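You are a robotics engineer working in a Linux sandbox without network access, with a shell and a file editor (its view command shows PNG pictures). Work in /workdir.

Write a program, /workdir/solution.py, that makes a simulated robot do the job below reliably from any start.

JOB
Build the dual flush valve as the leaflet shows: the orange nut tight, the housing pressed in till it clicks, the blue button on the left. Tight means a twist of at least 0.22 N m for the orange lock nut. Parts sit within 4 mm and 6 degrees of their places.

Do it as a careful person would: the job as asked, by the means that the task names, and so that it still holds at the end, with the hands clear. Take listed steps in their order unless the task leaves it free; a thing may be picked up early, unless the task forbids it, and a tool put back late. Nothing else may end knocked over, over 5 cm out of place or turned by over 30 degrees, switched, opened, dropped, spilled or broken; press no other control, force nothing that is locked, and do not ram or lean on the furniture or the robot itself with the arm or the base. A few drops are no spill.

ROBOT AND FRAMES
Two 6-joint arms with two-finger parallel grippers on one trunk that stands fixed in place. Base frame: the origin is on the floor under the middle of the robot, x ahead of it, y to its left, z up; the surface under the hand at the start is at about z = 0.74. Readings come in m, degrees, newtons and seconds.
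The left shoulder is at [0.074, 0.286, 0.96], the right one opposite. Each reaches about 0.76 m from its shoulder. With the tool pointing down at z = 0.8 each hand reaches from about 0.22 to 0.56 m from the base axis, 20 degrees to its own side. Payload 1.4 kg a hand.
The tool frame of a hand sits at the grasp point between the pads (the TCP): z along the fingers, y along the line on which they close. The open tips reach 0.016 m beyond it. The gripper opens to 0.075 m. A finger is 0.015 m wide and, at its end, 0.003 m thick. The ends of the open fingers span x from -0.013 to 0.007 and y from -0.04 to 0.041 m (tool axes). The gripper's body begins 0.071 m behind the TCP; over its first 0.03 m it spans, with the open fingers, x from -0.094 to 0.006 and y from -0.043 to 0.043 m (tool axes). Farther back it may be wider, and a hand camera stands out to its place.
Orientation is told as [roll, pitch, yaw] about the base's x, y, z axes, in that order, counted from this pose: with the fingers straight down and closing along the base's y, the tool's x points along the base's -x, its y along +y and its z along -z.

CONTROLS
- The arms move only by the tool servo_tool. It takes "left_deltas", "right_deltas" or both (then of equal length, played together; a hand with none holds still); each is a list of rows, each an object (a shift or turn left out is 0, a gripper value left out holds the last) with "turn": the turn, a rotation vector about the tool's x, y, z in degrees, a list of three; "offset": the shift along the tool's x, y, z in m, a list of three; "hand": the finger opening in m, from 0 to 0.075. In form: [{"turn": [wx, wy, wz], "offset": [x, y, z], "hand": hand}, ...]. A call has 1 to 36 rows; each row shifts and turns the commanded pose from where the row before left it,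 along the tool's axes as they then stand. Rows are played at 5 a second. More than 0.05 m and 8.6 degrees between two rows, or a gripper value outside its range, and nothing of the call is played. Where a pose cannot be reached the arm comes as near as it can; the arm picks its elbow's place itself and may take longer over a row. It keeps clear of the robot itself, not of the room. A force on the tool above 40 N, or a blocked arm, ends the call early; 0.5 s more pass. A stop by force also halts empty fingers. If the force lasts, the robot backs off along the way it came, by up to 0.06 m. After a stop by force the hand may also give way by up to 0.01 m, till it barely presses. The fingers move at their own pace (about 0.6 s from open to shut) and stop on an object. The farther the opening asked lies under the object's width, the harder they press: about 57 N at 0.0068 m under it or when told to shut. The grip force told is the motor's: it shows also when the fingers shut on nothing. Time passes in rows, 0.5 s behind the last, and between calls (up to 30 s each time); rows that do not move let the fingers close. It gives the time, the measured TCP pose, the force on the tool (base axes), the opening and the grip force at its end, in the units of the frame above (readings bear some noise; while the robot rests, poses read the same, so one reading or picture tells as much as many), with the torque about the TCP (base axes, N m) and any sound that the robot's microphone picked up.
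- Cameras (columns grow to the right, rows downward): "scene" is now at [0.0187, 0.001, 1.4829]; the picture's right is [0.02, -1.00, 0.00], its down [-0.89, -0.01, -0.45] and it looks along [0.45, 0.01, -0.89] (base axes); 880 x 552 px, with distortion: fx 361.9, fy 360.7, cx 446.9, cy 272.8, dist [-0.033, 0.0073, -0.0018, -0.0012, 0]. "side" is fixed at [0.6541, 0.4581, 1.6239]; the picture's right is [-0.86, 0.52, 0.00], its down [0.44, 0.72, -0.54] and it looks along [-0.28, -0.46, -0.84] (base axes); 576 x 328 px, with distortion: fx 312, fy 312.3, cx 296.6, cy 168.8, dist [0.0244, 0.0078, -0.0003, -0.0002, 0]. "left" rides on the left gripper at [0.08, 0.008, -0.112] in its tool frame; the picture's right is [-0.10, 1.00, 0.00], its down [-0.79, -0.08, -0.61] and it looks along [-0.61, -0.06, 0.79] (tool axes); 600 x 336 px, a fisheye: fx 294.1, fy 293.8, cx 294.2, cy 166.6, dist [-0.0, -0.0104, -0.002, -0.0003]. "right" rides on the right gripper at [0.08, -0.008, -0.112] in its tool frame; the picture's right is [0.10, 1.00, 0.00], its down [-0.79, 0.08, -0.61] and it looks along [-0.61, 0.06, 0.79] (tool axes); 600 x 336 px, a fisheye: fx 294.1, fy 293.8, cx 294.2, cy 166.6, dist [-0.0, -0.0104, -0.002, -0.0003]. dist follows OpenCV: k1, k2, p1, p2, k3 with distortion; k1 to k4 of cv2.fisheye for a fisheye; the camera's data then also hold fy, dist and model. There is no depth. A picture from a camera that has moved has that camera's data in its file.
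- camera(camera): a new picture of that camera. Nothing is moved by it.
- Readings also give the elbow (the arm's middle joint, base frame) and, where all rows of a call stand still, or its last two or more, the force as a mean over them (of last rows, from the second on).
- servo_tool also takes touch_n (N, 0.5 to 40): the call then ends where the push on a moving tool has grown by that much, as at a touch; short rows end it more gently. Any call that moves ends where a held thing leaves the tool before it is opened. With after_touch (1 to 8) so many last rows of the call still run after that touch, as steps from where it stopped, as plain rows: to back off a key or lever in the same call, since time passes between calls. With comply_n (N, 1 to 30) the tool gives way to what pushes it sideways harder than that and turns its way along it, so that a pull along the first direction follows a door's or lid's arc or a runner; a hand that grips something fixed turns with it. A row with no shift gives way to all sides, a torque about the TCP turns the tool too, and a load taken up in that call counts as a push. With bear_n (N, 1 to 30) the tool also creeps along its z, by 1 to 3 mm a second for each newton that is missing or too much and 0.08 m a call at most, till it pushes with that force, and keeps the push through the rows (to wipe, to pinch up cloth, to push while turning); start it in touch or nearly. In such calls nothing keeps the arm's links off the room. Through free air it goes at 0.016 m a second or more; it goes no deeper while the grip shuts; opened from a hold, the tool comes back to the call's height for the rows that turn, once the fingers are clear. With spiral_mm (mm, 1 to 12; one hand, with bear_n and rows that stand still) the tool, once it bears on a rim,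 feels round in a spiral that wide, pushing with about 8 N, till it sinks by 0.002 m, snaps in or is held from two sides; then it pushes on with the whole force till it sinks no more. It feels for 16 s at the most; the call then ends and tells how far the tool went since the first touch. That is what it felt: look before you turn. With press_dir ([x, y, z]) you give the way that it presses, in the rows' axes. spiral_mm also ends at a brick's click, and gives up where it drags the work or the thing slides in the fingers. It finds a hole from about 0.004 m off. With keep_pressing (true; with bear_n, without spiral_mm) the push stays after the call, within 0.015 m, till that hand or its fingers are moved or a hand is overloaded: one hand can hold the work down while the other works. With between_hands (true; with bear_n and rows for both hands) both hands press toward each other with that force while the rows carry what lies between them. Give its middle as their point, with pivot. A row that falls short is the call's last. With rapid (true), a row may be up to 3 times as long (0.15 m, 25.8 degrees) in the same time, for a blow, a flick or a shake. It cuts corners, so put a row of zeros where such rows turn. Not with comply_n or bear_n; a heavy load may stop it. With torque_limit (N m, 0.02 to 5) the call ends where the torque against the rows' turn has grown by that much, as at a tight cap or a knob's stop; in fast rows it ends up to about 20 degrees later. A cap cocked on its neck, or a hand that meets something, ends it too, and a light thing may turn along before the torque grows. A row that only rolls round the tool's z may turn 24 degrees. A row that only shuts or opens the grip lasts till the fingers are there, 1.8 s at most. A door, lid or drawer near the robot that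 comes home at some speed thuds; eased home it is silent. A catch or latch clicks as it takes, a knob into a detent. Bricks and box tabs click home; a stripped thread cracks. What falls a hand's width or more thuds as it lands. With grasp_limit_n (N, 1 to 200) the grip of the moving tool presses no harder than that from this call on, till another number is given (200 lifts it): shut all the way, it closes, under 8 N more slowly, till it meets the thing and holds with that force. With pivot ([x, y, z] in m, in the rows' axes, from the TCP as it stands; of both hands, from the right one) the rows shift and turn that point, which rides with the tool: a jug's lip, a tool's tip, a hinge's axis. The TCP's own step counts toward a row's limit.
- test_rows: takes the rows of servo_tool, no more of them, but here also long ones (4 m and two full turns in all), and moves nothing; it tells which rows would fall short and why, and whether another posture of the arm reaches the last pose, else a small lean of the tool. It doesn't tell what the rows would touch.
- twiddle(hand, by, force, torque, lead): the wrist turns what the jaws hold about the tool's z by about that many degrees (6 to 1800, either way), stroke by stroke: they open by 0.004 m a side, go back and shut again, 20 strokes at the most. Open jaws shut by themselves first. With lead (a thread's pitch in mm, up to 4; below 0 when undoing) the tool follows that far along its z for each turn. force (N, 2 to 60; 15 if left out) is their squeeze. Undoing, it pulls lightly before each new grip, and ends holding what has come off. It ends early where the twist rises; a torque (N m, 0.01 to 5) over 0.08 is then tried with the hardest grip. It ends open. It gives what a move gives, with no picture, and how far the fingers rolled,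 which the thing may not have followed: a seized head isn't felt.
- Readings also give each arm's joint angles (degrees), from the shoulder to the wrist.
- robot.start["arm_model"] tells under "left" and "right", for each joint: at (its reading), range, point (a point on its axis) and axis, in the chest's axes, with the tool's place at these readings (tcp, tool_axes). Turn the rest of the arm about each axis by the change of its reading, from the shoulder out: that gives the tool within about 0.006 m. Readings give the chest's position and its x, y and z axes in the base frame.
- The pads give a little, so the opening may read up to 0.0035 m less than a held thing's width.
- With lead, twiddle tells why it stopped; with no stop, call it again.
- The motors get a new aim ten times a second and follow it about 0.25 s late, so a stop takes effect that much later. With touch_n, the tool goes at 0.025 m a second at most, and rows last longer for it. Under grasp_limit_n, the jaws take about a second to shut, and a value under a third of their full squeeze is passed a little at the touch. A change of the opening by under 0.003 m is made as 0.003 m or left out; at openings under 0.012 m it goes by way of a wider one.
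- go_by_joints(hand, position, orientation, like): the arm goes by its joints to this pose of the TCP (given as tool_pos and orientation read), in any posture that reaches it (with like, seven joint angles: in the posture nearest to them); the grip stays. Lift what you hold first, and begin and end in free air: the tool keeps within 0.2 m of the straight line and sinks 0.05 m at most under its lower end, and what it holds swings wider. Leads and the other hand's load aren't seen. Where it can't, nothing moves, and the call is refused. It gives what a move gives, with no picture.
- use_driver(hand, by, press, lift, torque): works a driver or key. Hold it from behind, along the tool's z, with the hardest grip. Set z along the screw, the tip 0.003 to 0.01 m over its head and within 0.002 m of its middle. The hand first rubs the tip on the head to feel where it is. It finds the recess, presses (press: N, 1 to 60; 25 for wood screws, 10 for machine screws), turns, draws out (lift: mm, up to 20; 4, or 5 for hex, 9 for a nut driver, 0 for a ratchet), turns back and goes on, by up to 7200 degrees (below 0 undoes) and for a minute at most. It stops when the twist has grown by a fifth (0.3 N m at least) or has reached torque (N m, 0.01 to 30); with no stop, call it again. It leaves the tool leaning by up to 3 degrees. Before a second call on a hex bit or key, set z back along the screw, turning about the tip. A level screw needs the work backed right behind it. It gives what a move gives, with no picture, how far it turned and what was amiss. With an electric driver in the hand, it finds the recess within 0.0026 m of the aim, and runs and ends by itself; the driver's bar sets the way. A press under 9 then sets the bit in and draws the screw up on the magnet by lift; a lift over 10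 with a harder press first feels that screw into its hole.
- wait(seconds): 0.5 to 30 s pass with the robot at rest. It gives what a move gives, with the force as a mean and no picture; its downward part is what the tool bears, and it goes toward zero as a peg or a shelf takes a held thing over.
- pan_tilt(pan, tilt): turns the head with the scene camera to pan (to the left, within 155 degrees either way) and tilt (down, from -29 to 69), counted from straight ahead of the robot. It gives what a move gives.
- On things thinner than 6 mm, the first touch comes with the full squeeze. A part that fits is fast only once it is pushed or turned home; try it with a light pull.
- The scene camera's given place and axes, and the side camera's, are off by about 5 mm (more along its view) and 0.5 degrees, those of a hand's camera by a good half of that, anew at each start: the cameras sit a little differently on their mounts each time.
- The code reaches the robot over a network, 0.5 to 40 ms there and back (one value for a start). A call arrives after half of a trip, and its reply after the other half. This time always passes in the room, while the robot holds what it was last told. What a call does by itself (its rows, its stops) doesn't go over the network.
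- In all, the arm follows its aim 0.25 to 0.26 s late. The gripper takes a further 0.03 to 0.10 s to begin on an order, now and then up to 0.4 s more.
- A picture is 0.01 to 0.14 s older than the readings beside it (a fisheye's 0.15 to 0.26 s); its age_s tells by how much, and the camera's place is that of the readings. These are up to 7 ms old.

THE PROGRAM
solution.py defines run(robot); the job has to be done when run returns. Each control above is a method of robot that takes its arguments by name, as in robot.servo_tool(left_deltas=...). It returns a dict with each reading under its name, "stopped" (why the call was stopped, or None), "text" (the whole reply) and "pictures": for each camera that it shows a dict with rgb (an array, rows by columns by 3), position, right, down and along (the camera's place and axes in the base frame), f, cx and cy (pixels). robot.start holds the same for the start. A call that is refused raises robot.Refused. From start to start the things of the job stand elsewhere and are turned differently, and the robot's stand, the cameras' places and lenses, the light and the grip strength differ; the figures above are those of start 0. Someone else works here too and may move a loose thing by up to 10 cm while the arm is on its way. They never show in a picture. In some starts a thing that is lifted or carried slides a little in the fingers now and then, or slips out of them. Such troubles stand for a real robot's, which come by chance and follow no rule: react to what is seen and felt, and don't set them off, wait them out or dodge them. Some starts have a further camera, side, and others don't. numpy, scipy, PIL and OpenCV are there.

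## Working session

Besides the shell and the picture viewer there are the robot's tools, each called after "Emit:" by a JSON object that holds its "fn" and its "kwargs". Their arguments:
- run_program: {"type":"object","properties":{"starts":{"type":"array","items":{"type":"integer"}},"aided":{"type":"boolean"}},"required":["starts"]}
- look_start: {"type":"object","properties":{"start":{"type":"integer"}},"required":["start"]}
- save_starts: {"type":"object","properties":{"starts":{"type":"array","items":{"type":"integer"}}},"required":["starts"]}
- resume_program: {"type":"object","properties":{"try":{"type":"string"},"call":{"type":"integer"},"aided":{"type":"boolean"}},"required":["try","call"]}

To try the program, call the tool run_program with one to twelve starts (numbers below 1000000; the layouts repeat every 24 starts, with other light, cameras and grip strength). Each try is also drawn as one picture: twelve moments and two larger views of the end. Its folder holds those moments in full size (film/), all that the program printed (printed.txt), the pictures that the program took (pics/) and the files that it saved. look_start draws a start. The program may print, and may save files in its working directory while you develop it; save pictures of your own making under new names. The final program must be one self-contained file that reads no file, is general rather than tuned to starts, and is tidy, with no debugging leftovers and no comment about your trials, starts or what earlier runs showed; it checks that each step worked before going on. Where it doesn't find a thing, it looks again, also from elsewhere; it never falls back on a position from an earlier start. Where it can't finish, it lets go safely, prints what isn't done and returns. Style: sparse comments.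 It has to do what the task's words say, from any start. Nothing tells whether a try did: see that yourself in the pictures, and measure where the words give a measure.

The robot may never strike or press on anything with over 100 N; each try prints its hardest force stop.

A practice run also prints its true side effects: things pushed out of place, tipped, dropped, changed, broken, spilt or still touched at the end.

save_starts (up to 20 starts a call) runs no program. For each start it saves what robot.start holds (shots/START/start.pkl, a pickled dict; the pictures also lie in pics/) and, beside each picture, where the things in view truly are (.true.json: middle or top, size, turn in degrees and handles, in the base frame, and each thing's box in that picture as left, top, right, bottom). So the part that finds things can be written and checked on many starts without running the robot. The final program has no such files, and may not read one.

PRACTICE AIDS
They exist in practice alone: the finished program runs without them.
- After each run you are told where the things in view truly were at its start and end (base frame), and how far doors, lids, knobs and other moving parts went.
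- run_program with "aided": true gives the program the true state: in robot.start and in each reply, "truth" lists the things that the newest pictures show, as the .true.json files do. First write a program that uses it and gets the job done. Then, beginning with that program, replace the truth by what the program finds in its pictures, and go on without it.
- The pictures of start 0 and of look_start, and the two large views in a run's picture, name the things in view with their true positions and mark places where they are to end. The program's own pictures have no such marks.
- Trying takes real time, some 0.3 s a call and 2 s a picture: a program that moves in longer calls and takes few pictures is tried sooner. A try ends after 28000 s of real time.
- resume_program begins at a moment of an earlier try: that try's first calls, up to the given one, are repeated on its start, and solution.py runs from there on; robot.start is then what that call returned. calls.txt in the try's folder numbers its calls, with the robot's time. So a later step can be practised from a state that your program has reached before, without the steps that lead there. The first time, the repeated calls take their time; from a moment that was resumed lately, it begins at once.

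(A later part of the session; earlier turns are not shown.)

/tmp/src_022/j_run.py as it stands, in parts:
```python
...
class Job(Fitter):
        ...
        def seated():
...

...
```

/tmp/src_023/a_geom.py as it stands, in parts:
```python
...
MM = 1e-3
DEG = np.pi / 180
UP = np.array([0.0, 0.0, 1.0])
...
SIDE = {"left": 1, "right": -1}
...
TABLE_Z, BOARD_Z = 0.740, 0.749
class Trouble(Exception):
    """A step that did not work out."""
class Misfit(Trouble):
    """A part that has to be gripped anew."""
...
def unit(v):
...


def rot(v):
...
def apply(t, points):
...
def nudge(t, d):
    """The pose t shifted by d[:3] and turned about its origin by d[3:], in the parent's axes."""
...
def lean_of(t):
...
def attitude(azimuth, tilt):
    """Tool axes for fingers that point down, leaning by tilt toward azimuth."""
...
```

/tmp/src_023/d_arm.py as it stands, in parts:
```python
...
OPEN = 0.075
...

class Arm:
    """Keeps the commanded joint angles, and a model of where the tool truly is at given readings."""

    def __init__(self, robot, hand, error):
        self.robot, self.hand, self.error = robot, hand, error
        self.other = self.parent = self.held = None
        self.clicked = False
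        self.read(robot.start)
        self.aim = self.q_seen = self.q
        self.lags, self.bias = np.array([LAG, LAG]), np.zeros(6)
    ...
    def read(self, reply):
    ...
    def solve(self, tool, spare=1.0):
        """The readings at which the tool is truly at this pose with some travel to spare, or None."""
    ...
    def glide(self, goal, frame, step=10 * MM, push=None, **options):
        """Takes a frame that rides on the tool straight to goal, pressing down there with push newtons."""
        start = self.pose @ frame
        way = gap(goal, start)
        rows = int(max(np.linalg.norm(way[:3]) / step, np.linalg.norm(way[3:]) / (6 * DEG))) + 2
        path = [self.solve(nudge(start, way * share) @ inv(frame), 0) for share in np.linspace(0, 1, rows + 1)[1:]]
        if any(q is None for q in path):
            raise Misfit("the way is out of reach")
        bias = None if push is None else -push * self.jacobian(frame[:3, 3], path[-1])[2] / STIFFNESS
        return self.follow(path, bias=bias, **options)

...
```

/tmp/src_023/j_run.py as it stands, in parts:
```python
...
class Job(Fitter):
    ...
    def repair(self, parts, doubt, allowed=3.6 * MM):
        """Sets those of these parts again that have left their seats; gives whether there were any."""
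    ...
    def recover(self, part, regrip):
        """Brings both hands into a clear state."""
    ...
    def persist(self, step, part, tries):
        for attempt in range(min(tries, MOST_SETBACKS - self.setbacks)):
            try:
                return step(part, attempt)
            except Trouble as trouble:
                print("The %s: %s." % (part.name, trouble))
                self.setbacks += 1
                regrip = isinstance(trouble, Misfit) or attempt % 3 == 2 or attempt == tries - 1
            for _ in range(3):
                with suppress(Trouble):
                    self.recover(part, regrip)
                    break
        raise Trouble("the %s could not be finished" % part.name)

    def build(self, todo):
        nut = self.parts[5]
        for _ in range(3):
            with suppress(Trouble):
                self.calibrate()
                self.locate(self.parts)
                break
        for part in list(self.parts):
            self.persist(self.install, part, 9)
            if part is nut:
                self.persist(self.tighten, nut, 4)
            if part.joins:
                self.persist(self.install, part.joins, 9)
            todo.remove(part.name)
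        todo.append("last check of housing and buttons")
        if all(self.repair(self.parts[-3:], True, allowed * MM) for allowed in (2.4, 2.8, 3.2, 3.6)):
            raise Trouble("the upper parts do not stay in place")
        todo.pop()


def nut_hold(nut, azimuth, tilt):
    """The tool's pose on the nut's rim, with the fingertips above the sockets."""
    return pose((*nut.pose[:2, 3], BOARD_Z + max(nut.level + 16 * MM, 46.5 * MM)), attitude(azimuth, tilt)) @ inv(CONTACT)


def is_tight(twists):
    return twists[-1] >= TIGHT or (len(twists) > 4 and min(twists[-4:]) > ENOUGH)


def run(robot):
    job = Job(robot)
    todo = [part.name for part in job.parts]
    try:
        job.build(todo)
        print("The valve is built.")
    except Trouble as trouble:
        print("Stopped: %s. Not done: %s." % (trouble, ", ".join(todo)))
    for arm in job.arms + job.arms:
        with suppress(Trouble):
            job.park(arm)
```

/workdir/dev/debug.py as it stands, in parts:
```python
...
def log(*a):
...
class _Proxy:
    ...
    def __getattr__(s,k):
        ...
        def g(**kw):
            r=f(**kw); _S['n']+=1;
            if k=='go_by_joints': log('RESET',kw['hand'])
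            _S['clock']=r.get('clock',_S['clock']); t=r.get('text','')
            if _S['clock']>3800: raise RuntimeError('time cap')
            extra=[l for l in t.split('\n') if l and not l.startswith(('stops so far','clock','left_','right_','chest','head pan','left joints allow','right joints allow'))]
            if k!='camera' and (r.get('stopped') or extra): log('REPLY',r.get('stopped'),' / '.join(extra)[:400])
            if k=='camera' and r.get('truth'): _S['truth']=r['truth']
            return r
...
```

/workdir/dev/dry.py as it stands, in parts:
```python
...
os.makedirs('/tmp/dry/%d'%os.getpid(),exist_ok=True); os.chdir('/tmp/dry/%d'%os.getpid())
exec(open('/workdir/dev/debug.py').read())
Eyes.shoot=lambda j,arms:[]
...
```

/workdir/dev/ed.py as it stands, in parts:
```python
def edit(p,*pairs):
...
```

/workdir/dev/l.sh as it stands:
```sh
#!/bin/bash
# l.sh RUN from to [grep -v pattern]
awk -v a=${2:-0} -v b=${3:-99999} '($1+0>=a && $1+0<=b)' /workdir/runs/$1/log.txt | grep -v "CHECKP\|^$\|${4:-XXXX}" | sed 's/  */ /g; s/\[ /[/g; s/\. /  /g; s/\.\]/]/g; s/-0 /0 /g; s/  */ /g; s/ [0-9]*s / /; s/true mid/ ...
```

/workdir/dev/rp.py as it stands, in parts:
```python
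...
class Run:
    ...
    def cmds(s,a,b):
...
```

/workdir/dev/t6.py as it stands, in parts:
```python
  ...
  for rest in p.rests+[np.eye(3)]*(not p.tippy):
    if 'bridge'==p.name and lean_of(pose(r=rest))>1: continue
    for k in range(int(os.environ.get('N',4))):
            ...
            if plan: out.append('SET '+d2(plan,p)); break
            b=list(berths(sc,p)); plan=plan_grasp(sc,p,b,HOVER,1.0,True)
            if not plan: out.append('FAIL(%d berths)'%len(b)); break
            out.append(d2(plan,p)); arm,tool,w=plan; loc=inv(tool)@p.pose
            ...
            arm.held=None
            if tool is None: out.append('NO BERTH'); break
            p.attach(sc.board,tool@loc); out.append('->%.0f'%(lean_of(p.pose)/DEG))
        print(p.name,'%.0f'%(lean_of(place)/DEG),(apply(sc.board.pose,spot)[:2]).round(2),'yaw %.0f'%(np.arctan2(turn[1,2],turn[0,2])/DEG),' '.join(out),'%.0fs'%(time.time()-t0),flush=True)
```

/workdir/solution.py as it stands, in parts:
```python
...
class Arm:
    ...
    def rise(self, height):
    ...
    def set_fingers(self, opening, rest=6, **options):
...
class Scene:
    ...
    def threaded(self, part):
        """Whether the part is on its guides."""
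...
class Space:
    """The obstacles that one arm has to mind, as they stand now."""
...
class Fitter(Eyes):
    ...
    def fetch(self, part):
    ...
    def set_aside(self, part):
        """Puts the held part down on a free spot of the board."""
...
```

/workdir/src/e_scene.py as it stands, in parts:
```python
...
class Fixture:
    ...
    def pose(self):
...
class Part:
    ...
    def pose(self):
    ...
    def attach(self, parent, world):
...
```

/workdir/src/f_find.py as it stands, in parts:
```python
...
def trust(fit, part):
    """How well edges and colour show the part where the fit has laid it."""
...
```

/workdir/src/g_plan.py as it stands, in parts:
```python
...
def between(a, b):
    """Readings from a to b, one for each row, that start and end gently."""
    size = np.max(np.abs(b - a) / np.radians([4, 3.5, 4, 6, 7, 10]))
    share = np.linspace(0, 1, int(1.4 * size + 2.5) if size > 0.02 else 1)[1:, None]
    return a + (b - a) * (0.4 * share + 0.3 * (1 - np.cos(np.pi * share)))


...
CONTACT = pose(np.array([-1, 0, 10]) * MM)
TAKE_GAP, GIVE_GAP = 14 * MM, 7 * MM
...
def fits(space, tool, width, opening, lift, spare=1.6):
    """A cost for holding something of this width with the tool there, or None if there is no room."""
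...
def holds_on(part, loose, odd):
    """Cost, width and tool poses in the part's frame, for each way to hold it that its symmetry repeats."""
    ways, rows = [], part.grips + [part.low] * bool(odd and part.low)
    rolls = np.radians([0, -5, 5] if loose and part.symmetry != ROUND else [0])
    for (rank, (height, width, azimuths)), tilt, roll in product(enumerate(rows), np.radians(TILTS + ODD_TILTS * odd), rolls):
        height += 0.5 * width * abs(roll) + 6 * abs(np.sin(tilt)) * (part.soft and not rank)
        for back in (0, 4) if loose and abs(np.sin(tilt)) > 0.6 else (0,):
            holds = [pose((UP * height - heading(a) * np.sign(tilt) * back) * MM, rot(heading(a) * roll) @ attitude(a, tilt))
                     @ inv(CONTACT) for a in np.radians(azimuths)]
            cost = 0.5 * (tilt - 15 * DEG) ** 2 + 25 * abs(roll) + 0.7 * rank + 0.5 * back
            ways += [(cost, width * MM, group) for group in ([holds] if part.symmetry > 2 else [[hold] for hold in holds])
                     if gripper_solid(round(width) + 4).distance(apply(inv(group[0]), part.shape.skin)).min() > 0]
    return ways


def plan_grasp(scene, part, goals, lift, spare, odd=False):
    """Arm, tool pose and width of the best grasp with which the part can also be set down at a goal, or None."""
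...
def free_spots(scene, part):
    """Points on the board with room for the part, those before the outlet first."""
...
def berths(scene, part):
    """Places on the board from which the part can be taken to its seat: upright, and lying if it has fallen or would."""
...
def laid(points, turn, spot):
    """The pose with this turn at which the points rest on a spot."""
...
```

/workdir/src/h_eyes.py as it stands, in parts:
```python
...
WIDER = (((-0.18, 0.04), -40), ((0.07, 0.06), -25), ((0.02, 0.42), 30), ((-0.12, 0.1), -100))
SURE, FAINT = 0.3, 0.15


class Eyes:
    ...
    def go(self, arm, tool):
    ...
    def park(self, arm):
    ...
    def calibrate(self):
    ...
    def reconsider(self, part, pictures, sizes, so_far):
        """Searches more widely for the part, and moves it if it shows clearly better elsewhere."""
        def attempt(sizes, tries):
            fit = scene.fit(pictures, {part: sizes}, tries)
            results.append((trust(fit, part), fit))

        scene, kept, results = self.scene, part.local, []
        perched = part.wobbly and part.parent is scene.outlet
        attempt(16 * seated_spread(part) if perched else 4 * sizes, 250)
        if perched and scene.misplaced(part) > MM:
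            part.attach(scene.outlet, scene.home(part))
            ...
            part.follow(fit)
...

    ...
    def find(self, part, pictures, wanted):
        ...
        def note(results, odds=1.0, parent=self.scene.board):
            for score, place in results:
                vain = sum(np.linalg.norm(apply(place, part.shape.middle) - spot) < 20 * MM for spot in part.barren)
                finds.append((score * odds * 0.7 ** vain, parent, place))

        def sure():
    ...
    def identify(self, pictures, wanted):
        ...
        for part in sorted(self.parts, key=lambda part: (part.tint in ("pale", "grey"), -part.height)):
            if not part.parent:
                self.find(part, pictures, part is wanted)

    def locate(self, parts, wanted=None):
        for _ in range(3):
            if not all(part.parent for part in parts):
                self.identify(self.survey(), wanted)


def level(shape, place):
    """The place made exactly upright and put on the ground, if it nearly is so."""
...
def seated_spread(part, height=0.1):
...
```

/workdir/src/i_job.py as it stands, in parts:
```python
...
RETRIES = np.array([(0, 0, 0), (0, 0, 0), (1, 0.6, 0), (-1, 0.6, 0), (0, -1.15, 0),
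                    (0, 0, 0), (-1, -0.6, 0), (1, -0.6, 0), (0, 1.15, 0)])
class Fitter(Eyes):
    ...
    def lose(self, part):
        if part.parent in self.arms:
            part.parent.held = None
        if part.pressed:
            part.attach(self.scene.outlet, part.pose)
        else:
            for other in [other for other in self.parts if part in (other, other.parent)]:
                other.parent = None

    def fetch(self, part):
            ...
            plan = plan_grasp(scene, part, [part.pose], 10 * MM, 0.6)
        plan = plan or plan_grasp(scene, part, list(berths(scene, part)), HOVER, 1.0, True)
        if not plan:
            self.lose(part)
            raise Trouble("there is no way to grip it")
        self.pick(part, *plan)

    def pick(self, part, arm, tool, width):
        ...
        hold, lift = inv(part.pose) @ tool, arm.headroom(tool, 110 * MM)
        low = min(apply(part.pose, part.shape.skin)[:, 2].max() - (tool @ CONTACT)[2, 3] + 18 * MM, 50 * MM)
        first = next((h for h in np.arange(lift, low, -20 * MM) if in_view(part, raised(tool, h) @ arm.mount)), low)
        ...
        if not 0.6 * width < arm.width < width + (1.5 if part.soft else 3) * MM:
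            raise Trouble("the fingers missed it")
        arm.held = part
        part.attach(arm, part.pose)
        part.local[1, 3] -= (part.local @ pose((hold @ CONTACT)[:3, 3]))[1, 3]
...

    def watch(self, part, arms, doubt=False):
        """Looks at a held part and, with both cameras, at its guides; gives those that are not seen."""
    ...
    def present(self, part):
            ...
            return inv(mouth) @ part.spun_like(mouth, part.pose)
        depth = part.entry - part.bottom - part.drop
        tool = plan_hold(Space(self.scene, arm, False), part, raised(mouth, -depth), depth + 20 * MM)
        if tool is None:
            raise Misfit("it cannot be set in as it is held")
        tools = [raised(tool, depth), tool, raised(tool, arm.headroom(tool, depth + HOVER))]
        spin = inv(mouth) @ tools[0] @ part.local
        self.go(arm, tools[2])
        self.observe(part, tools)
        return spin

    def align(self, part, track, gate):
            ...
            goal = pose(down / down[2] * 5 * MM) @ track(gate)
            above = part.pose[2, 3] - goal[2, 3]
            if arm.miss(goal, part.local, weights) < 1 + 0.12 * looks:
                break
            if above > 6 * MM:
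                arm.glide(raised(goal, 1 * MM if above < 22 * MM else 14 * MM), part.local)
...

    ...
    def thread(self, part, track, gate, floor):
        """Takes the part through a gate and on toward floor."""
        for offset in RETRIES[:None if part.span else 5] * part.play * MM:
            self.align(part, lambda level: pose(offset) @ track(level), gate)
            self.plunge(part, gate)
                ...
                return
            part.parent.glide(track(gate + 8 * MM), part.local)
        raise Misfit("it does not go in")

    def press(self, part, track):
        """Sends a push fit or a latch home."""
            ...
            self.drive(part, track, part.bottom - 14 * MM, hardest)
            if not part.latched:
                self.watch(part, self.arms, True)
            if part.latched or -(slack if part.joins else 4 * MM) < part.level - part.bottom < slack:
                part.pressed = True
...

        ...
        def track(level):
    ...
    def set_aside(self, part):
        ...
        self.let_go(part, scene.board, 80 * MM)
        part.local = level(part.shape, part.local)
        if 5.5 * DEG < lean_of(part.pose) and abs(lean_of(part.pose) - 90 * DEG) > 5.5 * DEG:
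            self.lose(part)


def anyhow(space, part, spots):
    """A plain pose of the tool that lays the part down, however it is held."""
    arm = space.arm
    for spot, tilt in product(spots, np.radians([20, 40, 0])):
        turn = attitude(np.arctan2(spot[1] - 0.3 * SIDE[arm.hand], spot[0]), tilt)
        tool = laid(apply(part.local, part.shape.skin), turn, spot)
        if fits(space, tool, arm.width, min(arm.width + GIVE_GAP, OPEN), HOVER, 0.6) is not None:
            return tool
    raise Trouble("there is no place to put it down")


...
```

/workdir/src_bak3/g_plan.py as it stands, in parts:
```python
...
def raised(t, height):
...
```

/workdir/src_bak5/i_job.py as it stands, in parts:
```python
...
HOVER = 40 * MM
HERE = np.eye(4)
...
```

View /tmp/v.png

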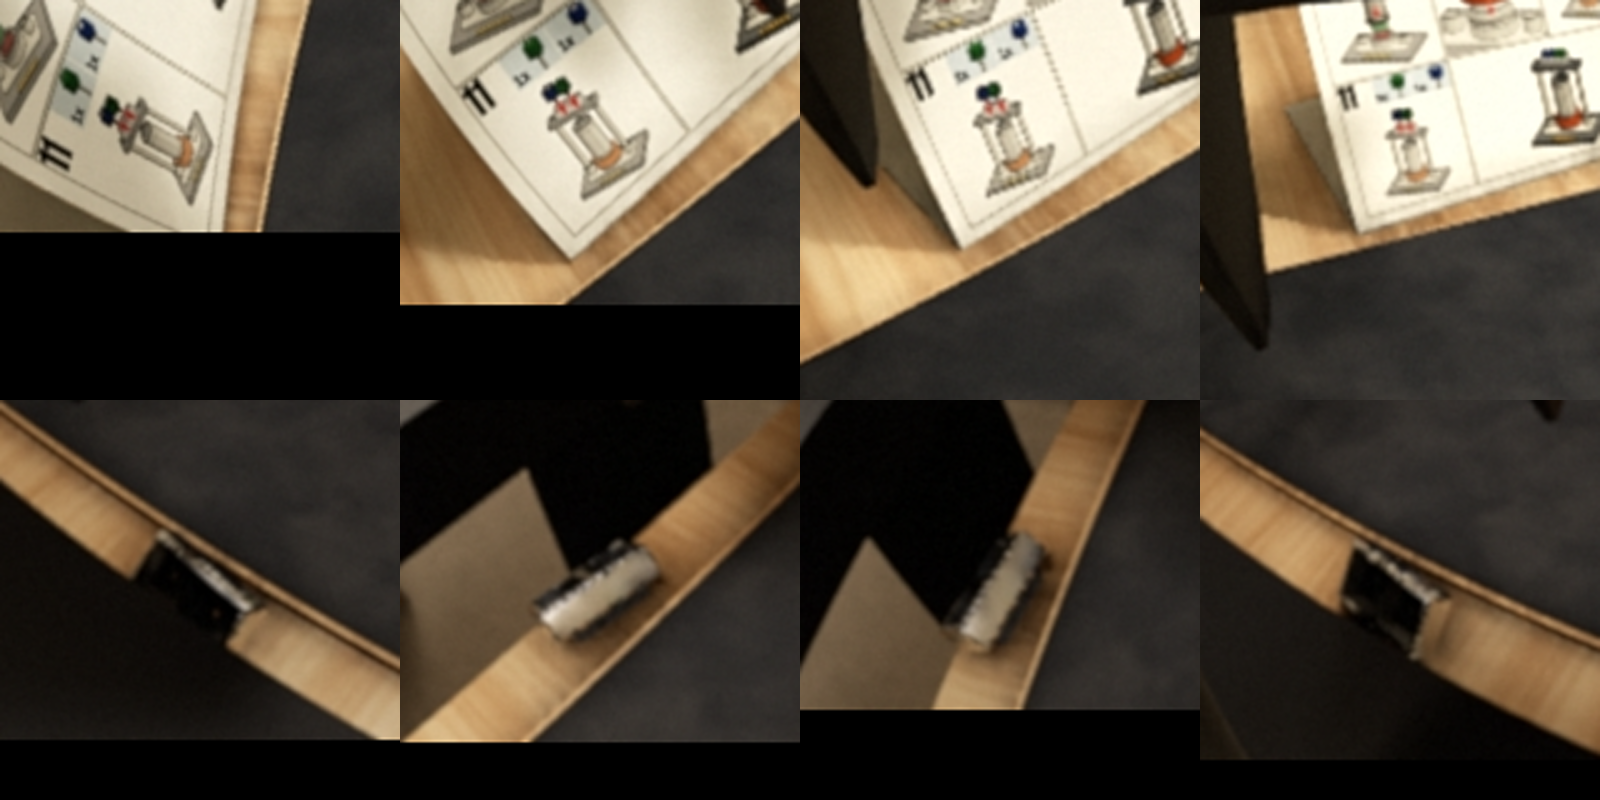

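```bash
cd /workdir; cat > /tmp/e3.py <<'EOF'
exec(open('/workdir/dev/ed.py').read())
edit('src/h_eyes.py',
'''                vain = sum(np.linalg.norm(apply(place, part.shape.middle) - spot) < 20 * MM for spot in part.barren)
                finds.append((score * odds * 0.7 ** vain, parent, place))
''','''                middle = apply(place, part.shape.middle)
                doubts = sum(np.linalg.norm(middle - spot) < 20 * MM for spot in part.barren) + 1.5 * (middle[0] > BEHIND)
                finds.append((score * odds * 0.7 ** doubts, parent, place))
''',
'''SURE, FAINT = 0.3, 0.15
''','''SURE, FAINT = 0.3, 0.15
BEHIND = 133 * MM
''')
edit('src/i_job.py',
'''        if part.parent in self.arms:
            part.parent.held = None
        if part.pressed:
''','''        if part.parent in self.arms:
            part.parent.held = None
        if part.parent is self.scene.board:
            part.barren.append(apply(part.local, part.shape.middle))
        else:
            part.fell = True
        if part.pressed:
''',
'''        plan = plan or plan_grasp(scene, part, list(berths(scene, part)), HOVER, 1.0, True)
''','''        plan = plan or plan_grasp(scene, part, list(berths(scene, part)), HOVER, 1.0, True)
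        plan = plan or plan_grasp(scene, part, [part.pose], HOVER, 0.8, True)
''',
'''            raise Trouble("the fingers missed it")
        arm.held = part
''','''            self.lose(part)
            raise Trouble("the fingers missed it")
        arm.held = part
''',
'''        part.local = level(part.shape, part.local)
        if 5.5 * DEG < lean_of(part.pose) and abs(lean_of(part.pose) - 90 * DEG) > 5.5 * DEG:
            self.lose(part)
''','''        part.local = level(part.shape, part.local)
        if lean_of(part.pose) > DEG:
            part.parent, part.fell = None, True
''',
'''    """A plain pose of the tool that lays the part down, however it is held."""
    arm = space.arm
    for spot, tilt in product(spots, np.radians([20, 40, 0])):
        turn = attitude(np.arctan2(spot[1] - 0.3 * SIDE[arm.hand], spot[0]), tilt)
        tool = laid(apply(part.local, part.shape.skin), turn, spot)
        if fits(space, tool, arm.width, min(arm.width + GIVE_GAP, OPEN), HOVER, 0.6) is not None:
            return tool
''','''    """A plain pose of the tool that lays the part down, as nearly upright or, if tippy, as nearly flat as it can."""
    arm, wanted = space.arm, np.pi / 2 * part.tippy
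    tilts = sorted(np.radians(range(-36, 49, 7)), key=lambda tilt: abs(lean_of(attitude(0, tilt) @ inv(HERE)[:3, :3] @ part.local[:3, :3]) - wanted))
    for tilt, spot, lift in product(tilts, spots[:25], (0, 5 * MM, 10 * MM)):
        turn = attitude(np.arctan2(spot[1] - 0.3 * SIDE[arm.hand], spot[0]), tilt)
        tool = laid(apply(part.local, part.shape.skin), turn, spot + UP * lift)
        if fits(space, tool, arm.width, min(arm.width + GIVE_GAP, OPEN), HOVER, 1.3) is not None:
            return tool
''')
edit('src/i_job.py','attitude(0, tilt) @ inv(HERE)[:3, :3] @ part.local[:3, :3]','attitude(0, tilt) @ part.local[:3, :3]')
edit('dev/t6.py',"""            b=list(berths(sc,p)); plan=plan_grasp(sc,p,b,HOVER,1.0,True)
""","""            b=list(berths(sc,p)); plan=plan_grasp(sc,p,b,HOVER,1.0,True) or plan_grasp(sc,p,[p.pose],HOVER,.8,True)
""","""            if tool is None: out.append('NO BERTH'); break
            p.attach(sc.board,tool@loc); out.append('->%.0f'%(lean_of(p.pose)/DEG))
""","""            if tool is None:
                tool=anyhow(space,p,free_spots(sc,p)); t=tool@loc; L=lean_of(t)/DEG; out.append('any %.0f'%L)
                to=0 if L<(5 if p.tippy else 55 if p.soft else 25) else 180 if L>140 else lean_of(pose(r=p.rests[0]))/DEG
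                turn=rot(unit(np.cross(UP,t[:3,2]))*(to-L)*DEG)@t[:3,:3]; t=laid(p.shape.skin,turn,np.r_[t[:2,3],BOARD_Z]); p.attach(sc.board,t)
            else: p.attach(sc.board,tool@loc)
            out.append('->%.0f'%(lean_of(p.pose)/DEG))
""","""    if 'bridge'==p.name""","""    if os.environ.get('ONLY') and lean_of(pose(r=rest))<100*DEG: continue
    if 'bridge'==p.name""")
EOF
python /tmp/e3.py; export ONLY=1; (timeout 570 python dev/t6.py 10 9 > /tmp/a.txt 2>&1 &  N=3 timeout 570 python dev/t6.py 0 5 > /tmp/b.txt 2>&1; wait); cat /tmp/a.txt /tmp/b.txt
```

```text
blue button 180 [0.3  0.39] yaw -36 l w23 t30/150 any 102 ->90 SET l w23 t15/75 19s
blue button 180 [0.27 0.24] yaw -39 l w23 t30/150 any 102 ->90 SET l w23 t15/75 21s
blue button 180 [0.33 0.03] yaw -40 l w23 t30/150 any 102 ->90 SET l w23 t15/75 24s
blue button 180 [0.32 0.13] yaw -45 l w23 t30/150 any 102 ->90 l w23 t0/90 ->90 SET r w23 t30/60 34s
button housing 180 [0.31 0.41] yaw -36 l w60 t30/150 any 102 ->90 SET l w60 t15/75 12s
button housing 180 [ 0.45 -0.27] yaw 47 r w60 t15/165 any 117 ->90 r w60 t0/90 ->90 SET r w60 t15/75 26s
button housing 180 [0.41 0.17] yaw -43 l w60 t30/150 any 102 ->90 l w60 t0/90 ->90 SET l w60 t30/60 21s
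button housing 180 [ 0.42 -0.16] yaw 168 l w60 t45/135 any 99 ->90 l w60 t15/75 ->90 SET r w60 t15/75 20s
red seal 118 [0.3  0.39] yaw 3 l w36 t32/90 any 42 ->0 SET l w24 t20/20 30s
red seal 118 [0.27 0.24] yaw 161 l w36 t2/120 any 91 ->118 l w36 t29/90 any 54 ->0 SET l w24 t20/20 60s
red seal 118 [0.33 0.03] yaw 45 r w24 t2/120 any 72 ->119 r w36 t19/105 any 57 ->118 r w36 t19/105 any 57 ->118 r w36 t19/105 any 57 ->118 118s
red seal 180 [0.32 0.13] yaw -45 l w36 t30/150 any 102 ->118 l w24 t2/120 any 72 ->118 l w24 t2/120 any 72 ->118 l w24 t2/120 any 72 ->118 120s
red seal 180 [0.31 0.41] yaw -36 l w36 t30/150 any 102 ->118 l w36 t13/105 any 57 ->118 l w36 t14/105 any 57 ->118 l w36 t13/105 any 57 ->118 110s
```

```bash
cd /workdir; cat > /tmp/e4.py <<'EOF'
exec(open('/workdir/dev/ed.py').read())
edit('src/g_plan.py',
'6 * abs(np.sin(tilt)) * (part.soft and not rank)','6 * abs(np.sin(tilt)) * (part.soft and not odd)',
'cost = 0.5 * (tilt - 15 * DEG) ** 2 + 25','cost = (0.5 + 1.5 * odd) * (tilt - 15 * DEG) ** 2 + 25')
edit('dev/t6.py','55 if p.soft','66 if p.soft')
EOF
python /tmp/e4.py; grep -n "def anyhow" -A 12 src/i_job.py; export ONLY=1; (N=3 timeout 500 python dev/t6.py 9 5 > /tmp/a.txt 2>&1 &  N=3 timeout 500 python dev/t6.py 0 > /tmp/b.txt 2>&1; wait); cat /tmp/a.txt /tmp/b.txt
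```

```text
275:def anyhow(space, part, spots):
276-    """A plain pose of the tool that lays the part down, as nearly upright or, if tippy, as nearly flat as it can."""
277-    arm, wanted = space.arm, np.pi / 2 * part.tippy
278-    tilts = sorted(np.radians(range(-36, 49, 7)), key=lambda tilt: abs(lean_of(attitude(0, tilt) @ part.local[:3, :3]) - wanted))
279-    for tilt, spot, lift in product(tilts, spots[:25], (0, 5 * MM, 10 * MM)):
280-        turn = attitude(np.arctan2(spot[1] - 0.3 * SIDE[arm.hand], spot[0]), tilt)
281-        tool = laid(apply(part.local, part.shape.skin), turn, spot + UP * lift)
282-        if fits(space, tool, arm.width, min(arm.width + GIVE_GAP, OPEN), HOVER, 1.3) is not None:
283-            return tool
284-    raise Trouble("there is no place to put it down")
285-
286-
287-def in_view(part, camera):
button housing 180 [0.3  0.39] yaw -36 l w60 t30/150 any 102 ->90 SET l w60 t15/75 16s
button housing 180 [0.27 0.24] yaw -39 l w60 t30/150 any 102 ->90 SET l w60 t15/75 16s
button housing 180 [0.33 0.03] yaw -40 l w60 t30/150 any 102 ->90 SET l w60 t15/75 17s
orange nut 180 [0.32 0.13] yaw 112 l w57 t30/150 ->90 SET r w57 t33/60 27s
orange nut 180 [0.31 0.41] yaw -153 l w57 t45/135 ->90 SET l w57 t52/60 27s
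orange nut 180 [ 0.45 -0.27] yaw -148 r w57 t30/150 ->90 SET r w57 t41/60 34s
red seal 118 [0.3  0.39] yaw 3 l w36 t32/90 any 42 ->0 SET l w24 t20/20 39s
red seal 118 [0.27 0.24] yaw -161 l w36 t2/120 any 91 ->118 r w24 t14/105 any 57 ->0 SET l w24 t20/20 80s
red seal 118 [0.33 0.03] yaw 121 l w24 t29/90 any 42 ->0 SET r w24 t20/20 39s
red seal 180 [0.32 0.13] yaw -120 l w36 t30/150 any 102 ->118 r w24 t29/90 any 42 ->0 SET l w24 t20/20 74s
red seal 180 [0.31 0.41] yaw -149 l w36 t30/150 any 102 ->118 r w24 t28/90 any 42 ->0 SET l w24 t20/20 68s
red seal 180 [ 0.45 -0.27] yaw -155 r w36 t30/150 any 102 ->118 l w24 t28/90 any 42 ->0 SET r w24 t20/20 82s
```

```bash
cd /workdir; W=170 dev/l.sh 023_start56 930 945 | head -30; cat > /tmp/c1.py <<'EOF'
exec(open('/workdir/dev/rp.py').read())
Run('023_start56').cmds(934,943)
EOF
python /tmp/c1.py
```

```text
 931 fit l B398/0.71 O11/0.86 r B409/0.79 O33/0.76 z 2.1 zp 1.1
 931 bridge with housing 456/0.57/0.54 [-0.9 0 141 -0.1 0.1 0.3] T [-1 0 156] tilt 0 yaw -90.0 err [0.1 0 -1.5]
 931 left leg 115/0.56/0.54 [0 45 19 -0.1 0 60 ] T [0 45 87] tilt 0 yaw -28.0 err [-0.2 0 0 ]
 931 right leg 58/0.49/0.49 [0 -45 19 -0.1 -0.1 30 ] T [0 -45 87] tilt 0 yaw -60.0 err [-0.1 -0.2 0 ]
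 931 RELEASE bridge with housing
 931 LET_GO bridge with housing 0.0494
 932 fingers right 77.2 -> 75.1 0.1
 933 g [-1.4 -2.6 -2.8 -0.6 0.3 0 ] F [-7.3 -9.7 -3.8]
 935 RECONSIDER bridge with housing 0.53 False
 935 fit l B399/0.70 O11/0.85 r B291/0.81 O0/0.00 z 1.0 zp 1.1
 935 bridge with housing 601/0.53/0.53 [-0.1 0.3 140.8 0 -0.1 0.2] T [0 1 156] tilt 0 yaw -90.0 err [-0.1 -0.7 -1.8]
 935 DONE bridge with housing [-0.1 0.3 140.6 0 -0.1 0.2] off 0.3 T [0 1 156] tilt 0 yaw -90.0 err [-0.1 -0.7 -2 ] cpu 143 real 3329
 935 INSTALL blue button 
 935 REPAIR 
 935 FETCH blue button
 935 PICK blue button left [[0.53 0.06 0.8 ] az -60 t 20] 0.0230
 938 fit l B346/0.70 O64/0.61 z 2.5 zp 0.2
 938 blue button 100/0.67/0.67 [124 -21.5 0 0 0 29.8] T [123 -21 24] tilt 0 yaw 120.0 err [1 -0.5 -0.1]
 939 g [-5.9 3.4 -7.5 0.8 0.9 0.3] F [-11.1 6.6 -0.4]
 940 RECONSIDER blue button 0.03 False
 940 fit l B305/0.70 O81/0.71 z 0.8 zp 0.0
 940 MISSING blue button
 940 LOSE blue button
 940 TROUBLE it is not where it was
 940 RECOVER blue button 
 941 g [-1 -0.1 -17.5 0.6 1.3 -0.1] F [9.9 -4.5 0 ]
 941 INSTALL blue button 
 941 SURVEY
 943 fit l B117/0.83 O270/0.57 z 1.8 zp 0.0
 945 fit l B178/0.87 O158/0.60 z 1.3 zp 0.0
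936 r aim [-23.1 -37.6 128.7  43.1  73.6 -16.3] q [-22.3 -36.9 127.4  45.1  74.9 -16. ] F [2.3 0.9 3.8] w 75.1
937 l aim [ 26.7  66.5  25.   73.9  81.5 -32.1] q [ 26.5  65.6  24.   74.6  80.9 -32.6] F [0.6 0.5 2.3] w 36.0
939 l aim [ 26.7  63.8  45.   57.5  81.7 -32.1] q [ 26.5  62.2  47.1  57.1  81.7 -32.3] F [-11.1   6.6  -0.4] w 36.0
941 l aim [ 26.7  65.3  26.3  76.   81.7 -32.1] q [ 26.5  66.1  27.5  74.5  81.6 -32.5] F [ 9.9 -4.5  0. ] w 36.0
942 l aim [ 22.2  14.8  92.2  65.8  79.7 -52.3] q [ 22.5  15.7  91.9  66.1  80.2 -51.8] F [ 6.6 -3.9  1.6] w 75.1
```

```bash
cd /workdir; cat > /tmp/e5.py <<'EOF'
exec(open('/workdir/dev/ed.py').read())
edit('src/d_arm.py',
'''        path = [self.solve(nudge(start, way * share) @ inv(frame), 0) for share in np.linspace(0, 1, rows + 1)[1:]]
        if any(q is None for q in path):
            raise Misfit("the way is out of reach")
''','''        shares = eased(int(1.3 * rows)) if push is None else np.linspace(0, 1, rows + 1)[1:]
        path = [self.solve(nudge(start, way * share) @ inv(frame), 0) for share in shares]
        if any(q is None for q in path):
            raise Misfit("the way is out of reach")
        path = np.vstack([np.linspace(a, b, int(abs(b[2] - a[2]) / (2.2 * DEG)) + 2)[1:] for a, b in zip([self.q] + path, path)])
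''',
'''class Arm:
''','''def eased(rows):
    """Shares of a way, one for each row, that start and end gently."""
    share = np.linspace(0, 1, rows + 1)[1:]
    return 0.4 * share + 0.3 * (1 - np.cos(np.pi * share))


class Arm:
''')
edit('src/g_plan.py',
'''    """Readings from a to b, one for each row, that start and end gently."""
''','''    """Readings from a to b, one for each row."""
''',
'''    share = np.linspace(0, 1, int(1.4 * size + 2.5) if size > 0.02 else 1)[1:, None]
    return a + (b - a) * (0.4 * share + 0.3 * (1 - np.cos(np.pi * share)))
''','''    return a + (b - a) * eased(int(1.4 * size + 1.5) if size > 0.02 else 0)[:, None]
''')
edit('src/i_job.py',
'(tool @ CONTACT)[2, 3] + 18 * MM, 50 * MM)','(tool @ CONTACT)[2, 3] + 23 * MM, 55 * MM)',
'''        depth = part.entry - part.bottom - part.drop
''','''        depth = part.entry - part.bottom - 1.4 * part.drop
''',
'''            above = part.pose[2, 3] - goal[2, 3]
''','''            above = part.pose[2, 3] - goal[2, 3]
            if lean_of(part.pose) > 14 * DEG:
                raise Trouble("it has turned in the fingers")
''',
'''        """Takes the part through a gate and on toward floor."""
        for offset in RETRIES[:None if part.span else 5] * part.play * MM:
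''','''        """Takes the part through a gate and on toward floor. One that is already guided may fall through by itself."""
        falls = part.drop and gate < part.entry
        for tries, offset in enumerate(RETRIES[:2 if falls else None if part.span else 5] * part.play * MM):
            if tries:
                part.parent.glide(track(gate + 8 * MM), part.local)
''',
'''                return
            part.parent.glide(track(gate + 8 * MM), part.local)
        raise Misfit("it does not go in")
''','''                return
        if not falls:
            raise Misfit("it does not go in")
''',
'''            if not part.latched:
                self.watch(part, self.arms, True)
''','''            if part.snug and part.level < part.bottom - 3 * MM:
                part.attach(part.parent, raised(part.pose, part.bottom - part.level))
            if not part.latched:
                self.watch(part, self.arms, True)
''')
edit('src/h_eyes.py',
'''        def attempt(sizes, tries):
            fit = scene.fit(pictures, {part: sizes}, tries)
            results.append((trust(fit, part), fit))

        scene, kept, results = self.scene, part.local, []
''','''        def attempt(sizes, tries):
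            fit = scene.fit(pictures, {part: sizes}, tries)
            tipped = np.linalg.norm((fit.poses[part] - before)[:3, 2])
            odd = 0.04 * (lean_of(fit.poses[part]) > 2 * DEG) if perched else 0.1 * min(tipped, 0.8) / len(pictures) ** 2
            results.append((trust(fit, part) - odd, fit))

        scene, kept, before, results = self.scene, part.local, part.pose, []
''')
EOF
python /tmp/e5.py; grep -n "RECONSIDER.* leg.*True" runs/023_start*/log.txt | cut -c1-110; grep -n "RECONSIDER.*True" runs/023_start*/log.txt | grep -v leg | wc -l; cat /tmp/t_rec.py; cat dev/seq2.py
```

```text
runs/023_start51/log.txt:905: 667 1334s   RECONSIDER left leg 0.42 True
runs/023_start51/log.txt:913: 671 1348s   RECONSIDER left leg 0.41 True
runs/023_start51/log.txt:1081: 793 1630s   RECONSIDER left leg 0.38 True
runs/023_start51/log.txt:1378:1147 2055s   RECONSIDER left leg 0.44 True
runs/023_start52/log.txt:886: 637 1315s   RECONSIDER right leg 0.42 True
runs/023_start52/log.txt:954: 687 1398s   RECONSIDER left leg 0.19 True
runs/023_start52/log.txt:1064: 754 1506s   RECONSIDER left leg 0.11 True
runs/023_start52/log.txt:1065: 754 1506s   RECONSIDER right leg 0.23 True
runs/023_start52/log.txt:1073: 758 1513s   RECONSIDER left leg 0.06 True
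runs/023_start53/log.txt:1062: 824 1609s   RECONSIDER left leg 0.36 True
runs/023_start53/log.txt:1063: 824 1609s   RECONSIDER right leg 0.27 True
runs/023_start54/log.txt:994: 755 1468s   RECONSIDER left leg 0.25 True
runs/023_start54/log.txt:1163: 896 1667s   RECONSIDER right leg 0.26 True
runs/023_start55/log.txt:844: 658 1257s   RECONSIDER left leg 0.39 True
runs/023_start55/log.txt:866: 679 1298s   RECONSIDER left leg 0.28 True
runs/023_start55/log.txt:891: 702 1327s   RECONSIDER left leg 0.28 True
runs/023_start55/log.txt:909: 710 1346s   RECONSIDER right leg 0.37 True
runs/023_start55/log.txt:1030: 793 1475s   RECONSIDER left leg 0.08 True
runs/023_start55/log.txt:1031: 793 1475s   RECONSIDER right leg 0.17 True
runs/023_start55/log.txt:1039: 796 1481s   RECONSIDER left leg 0.07 True
runs/023_start55/log.txt:1040: 796 1481s   RECONSIDER right leg 0.21 True
runs/023_start55/log.txt:1047: 799 1484s   RECONSIDER left leg 0.23 True
runs/023_start55/log.txt:1607:1514 2409s   RECONSIDER left leg 0.27 True
runs/023_start56/log.txt:1137: 922 1722s   RECONSIDER left leg 0.35 True
runs/023_start58/log.txt:1131: 856 1699s   RECONSIDER left leg 0.32 True
runs/023_start58/log.txt:1159: 877 1726s   RECONSIDER left leg 0.21 True
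runs/023_start58/log.txt:1160: 877 1726s   RECONSIDER right leg 0.33 True
runs/023_start58/log.txt:1176: 883 1733s   RECONSIDER left leg 0.26 True
runs/023_start58/log.txt:1177: 883 1733s   RECONSIDER right leg 0.29 True
runs/023_start58/log.txt:1185: 886 1736s   RECONSIDER right leg 0.27 True
runs/023_start58/log.txt:1277: 943 1877s   RECONSIDER right leg 0.38 True
runs/023_start58/log.txt:1695:1303 2360s   RECONSIDER left leg 0.48 True
runs/023_start58/log.txt:1696:1303 2360s   RECONSIDER right leg 0.43 True
runs/023_start59/log.txt:860: 637 1224s   RECONSIDER left leg 0.40 True
runs/023_start59/log.txt:916: 665 1290s   RECONSIDER right leg 0.51 True
runs/023_start59/log.txt:997: 730 1413s   RECONSIDER right leg 0.41 True
runs/023_start59/log.txt:1327:1120 1900s   RECONSIDER left leg 0.49 True
runs/023_start59/log.txt:1328:1120 1900s   RECONSIDER right leg 0.50 True
runs/023_start59/log.txt:1501:1262 2104s   RECONSIDER left leg 0.25 True
runs/023_start59/log.txt:1510:1268 2112s   RECONSIDER right leg 0.19 True
runs/023_start61/log.txt:1015: 747 1549s   RECONSIDER right leg 0.30 True
runs/023_start61/log.txt:1051: 779 1585s   RECONSIDER right leg 0.39 True
runs/023_start61/log.txt:1059: 782 1588s   RECONSIDER left leg 0.41 True
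runs/023_start61/log.txt:1060: 782 1588s   RECONSIDER right leg 0.26 True
runs/023_start61/log.txt:1100: 805 1648s   RECONSIDER right leg 0.14 True
runs/023_start61/log.txt:1172: 869 1743s   RECONSIDER left leg 0.32 True
runs/023_start66/log.txt:964: 715 1411s   RECONSIDER left leg 0.46 True
runs/023_start66/log.txt:1452:1203 2072s   RECONSIDER left leg 0.45 True
runs/023_start66/log.txt:1453:1203 2072s   RECONSIDER right leg 0.27 True
runs/023_start66/log.txt:1545:1262 2197s   RECONSIDER left leg 0.27 True
runs/023_start66/log.txt:1546:1262 2197s   RECONSIDER right leg 0.22 True
runs/023_start66/log.txt:1554:1265 2201s   RECONSIDER left leg 0.12 True
runs/023_start66/log.txt:1772:1416 2446s   RECONSIDER left leg 0.13 True
runs/023_start66/log.txt:1773:1416 2446s   RECONSIDER right leg 0.18 True
runs/023_start66/log.txt:1781:1421 2454s   RECONSIDER left leg 0.15 True
runs/023_start66/log.txt:1782:1421 2454s   RECONSIDER right leg 0.11 True
runs/023_start68/log.txt:864: 656 1368s   RECONSIDER left leg 0.41 True
runs/023_start68/log.txt:994: 749 1531s   RECONSIDER left leg 0.36 True
runs/023_start68/log.txt:1029: 796 1587s   RECONSIDER right leg 0.39 True
runs/023_start68/log.txt:1155: 884 1712s   RECONSIDER left leg 0.10 True
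runs/023_start68/log.txt:1156: 884 1712s   RECONSIDER right leg 0.20 True
runs/023_start68/log.txt:1164: 888 1718s   RECONSIDER left leg 0.11 True
132
exec(open('/workdir/dev/seq2.py').read())
import sys,time
name=sys.argv[1]; R=Run(name); T=table(name)
for n in map(int,sys.argv[2:]):
    job,pics=before(R,n); ph,tr=T[n]
    held=[a.held for a in job.arms if a.held]
    for p in job.parts:
        if p.name in tr and (p in held or not held):
            t0=time.time()
            free={p:held_spread(p) if p in held else lying_spread(p,2.5)}
            m=job.digest(pics,free,[p]); f=job.scene.fit(pics,free)
            print(n,ph,p.name,'missing' if m else '',F(mid(job,p)-tr[p.name][0]),'lean %.1f true %.1f'%(lean_of(p.pose)/DEG,tr[p.name][1]),'trust %.2f'%trust(f,p),'%.0fs'%(time.time()-t0))
"""Replays the looks of ALIGN phases from the state before each look. looks(run, idx) yields n, job, pics, truth{name:(mid,tilt,yaw)}, phase"""
exec(open('/workdir/dev/rp.py').read())
import re
def table(name):
    out={}; ph=None
    for l in open('/workdir/runs/%s/log.txt'%name):
        m=re.match(r'\s*(\d+)\s+\S+ ([A-Z_]+) ([a-z ]*)',l)
        if m and m[2] not in('CHECKPOINT','REPLY','TROUBLE','RESET','DONE'): ph=(m[2],m[3].strip())
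        m=re.match(r'\s*(\d+)\s+\S+\s+([a-z ]+) \d+/\S+ \[.*?\] true mid \[(.*?)\] tilt (\S+) yaw (\S+)',l)
        if m: out.setdefault(int(m[1]),[ph,{}])[1][m[2]]=(np.array(m[3].split(),float),float(m[4]),float(m[5]))
    return out
def before(R,n):
    """job with the Kalman state before look n, arms as at n; and its pictures"""
    job,pics=R.at(n); prev=max(k for k in R.fits if k<n-1); d=R.fits[prev][3]
    job.scene.state[:]=d['state']; job.scene.cov=d['cov'].copy()
    for a,x in zip(job.arms,d['arms']): a.q_seen=x['q_seen']
    job.scene.age(); all_=job.scene.anchors+job.scene.parts
    for p,(i,l,pr) in zip(job.parts,d['parts']):
        if i is not None and all_[i] is p.parent: p.local=l.copy()
    return job,pics
def mid(job,p): return apply(inv(job.scene.outlet.pose)@p.pose,p.shape.middle)/MM
def F(v): return '['+' '.join('%.1f'%x for x in v)+']'
```

```bash
cd /workdir; cat > /tmp/e6.py <<'EOF'
exec(open('/workdir/dev/ed.py').read())
edit('src/h_eyes.py','attempt(16 * seated_spread(part) if perched','attempt(16 * seated_spread(part, 0.1 * bool(part.span)) if perched')
edit('src/j_run.py',
'''            if not part.parent:
                raise Trouble("it was not found")
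            if scene.seated(part, allowed):
                return
            if not scene.threaded(part):
                self.repair([guide for guide in part.guides if guide.wobbly], attempt > 0)
            self.fetch(part)
''','''            if part.parent and scene.seated(part, allowed):
                return
            if part.parent and not scene.threaded(part):
                self.repair([guide for guide in part.guides if guide.wobbly], attempt > 0)
            if not part.parent:
                raise Trouble("it was not found")
            self.fetch(part)
''',
'''            except Trouble as trouble:
                print("The %s: %s." % (part.name, trouble))
''','''            except (Trouble, np.linalg.LinAlgError) as trouble:
                print("The %s: %s." % (part.name, trouble))
''',
'''        todo.pop()

''','''        todo.pop()

    def withdraw(self):
        """Puts down what is still held and takes the hands away."""
        for arm in self.arms + self.arms:
            with suppress(Trouble):
                if arm.held:
                    self.recover(arm.held, True)
                self.park(arm)

''',
'''    for arm in job.arms + job.arms:
        with suppress(Trouble):
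            job.park(arm)
''','''    job.withdraw()
''')
edit('dev/debug.py',"if _S['clock']>3800","if _S['clock']>4300")
EOF
python /tmp/e6.py
cat > dev/m6.py <<'EOF'
def _fumble(job,part,how):
    log('FUMBLE',part.name,how)
    try:
        job.fetch(part); arm=part.parent
        if how=='aside': return job.set_aside(part)
        spot=free_spots(job.scene,part)[0]; sp=Space(job.scene,arm,False)
        for tilt in sorted(np.radians(range(-36,80,6)),key=lambda t:-lean_of(attitude(0,t)@part.local[:3,:3])):
            tool=laid(apply(part.local,part.shape.skin),attitude(np.arctan2(spot[1]-.3*SIDE[arm.hand],spot[0]),tilt),spot+UP*how*MM)
            if fits(sp,tool,arm.width,OPEN,20*MM,1.3) is not None: break
        job.go(arm,tool); log('  drop lean %.0f'%(lean_of(part.pose)/DEG)); arm.set_fingers(OPEN); job.lose(part); arm.rise(.08)
    except Trouble: job.recover(part,True)
def _main(job):
    job.calibrate(); job.locate(job.parts); P=list(job.parts)
    k=int(abs(job.scene.robot.start['left_tool_pos'][0]+job.scene.robot.start['right_tool_pos'][1])*1e4+.5)%3; log('SCENARIO',k)
    def do(p):
        job.persist(job.install,p,7)
        if p.joins: job.persist(job.install,p.joins,7)
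    if k==0:
        _fumble(job,P[0],45); do(P[0]); _fumble(job,P[1],40); do(P[1]); _fumble(job,P[6],'aside'); do(P[6])
    else:
        do(P[6]); do(P[7]); do(P[8])
        if k==1: _fumble(job,P[9],40)
        do(P[9])
        _fumble(job,P[10],'aside' if k==1 else 60); do(P[10])
        if k==2: do(P[11])
    job.withdraw()
EOF
(python dev/dry.py 5 > /tmp/a.txt 2>&1 & python dev/dry.py 17 >/tmp/b.txt 2>&1; wait); cat /tmp/a.txt /tmp/b.txt; grep -c DONE /tmp/dry/log5.txt /tmp/dry/log17.txt; grep -A8 "TROUBLE\|Traceb" /tmp/dry/log5.txt /tmp/dry/log17.txt | head -30 | cut -c1-150; python dev/build.py dev/debug.py dev/m6.py; python -m pyflakes solution.py 2>&1 | head
```

```text
/workdir/src/h_eyes.py:75: RuntimeWarning: invalid value encountered in scalar divide
  odd = 0.04 * (lean_of(fit.poses[part]) > 2 * DEG) if perched else 0.1 * min(tipped, 0.8) / len(pictures) ** 2
The nut is tight: 6.42 N m beyond the idle twist.
The bridge: it cannot be set in as it is held.
The valve is built.
5 calls 536 32s
/workdir/src/h_eyes.py:75: RuntimeWarning: invalid value encountered in scalar divide
  odd = 0.04 * (lean_of(fit.poses[part]) > 2 * DEG) if perched else 0.1 * min(tipped, 0.8) / len(pictures) ** 2
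The nut is tight: 7.08 N m beyond the idle twist.
The valve is built.
17 calls 536 27s
/tmp/dry/log5.txt:13
/tmp/dry/log17.txt:13
/tmp/dry/log5.txt: 423    0s TROUBLE it cannot be set in as it is held
/tmp/dry/log5.txt- 423    0s RECOVER bridge 
/tmp/dry/log5.txt- 423    0s SET_ASIDE bridge
/tmp/dry/log5.txt- 425    0s   RECONSIDER bridge 0.50 False
/tmp/dry/log5.txt- 425    0s   fit  z 0.0 zp 0.0
/tmp/dry/log5.txt- 425    0s        bridge 0/0.00/0.50 [ -50.  -240.    34.8   -0.    -0.  -180. ] 
/tmp/dry/log5.txt- 426    0s   glide right miss [ 0. -0.  0. -0. -0.  0.] [ -50.  -240.     4.8   -0.     0.  -180. ] F [0 0 0] push 
/tmp/dry/log5.txt- 426    0s   settle 0 0.0 [ 0. -0.  0. -0. -0.  0.]
/tmp/dry/log5.txt- 426    0s DRIVE bridge  -0.0022 
python3.13: No module named pyflakes
```

```bash
cd /workdir; python - <<'EOF'
exec(open('/workdir/dev/ed.py').read())
edit('src/h_eyes.py',"""            odd = 0.04 * (lean_of(fit.poses[part]) > 2 * DEG) if perched else 0.1 * min(tipped, 0.8) / len(pictures) ** 2
            results.append((trust(fit, part) - odd, fit))
""","""            unlikely = 0.04 * (lean_of(fit.poses[part]) > 2 * DEG) if perched else min(tipped, 0.8) / (10 if len(pictures) < 2 else 40)
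            results.append((trust(fit, part) - unlikely, fit))
""")
EOF
python dev/build.py dev/debug.py dev/m6.py
```

```text
(no output)
```

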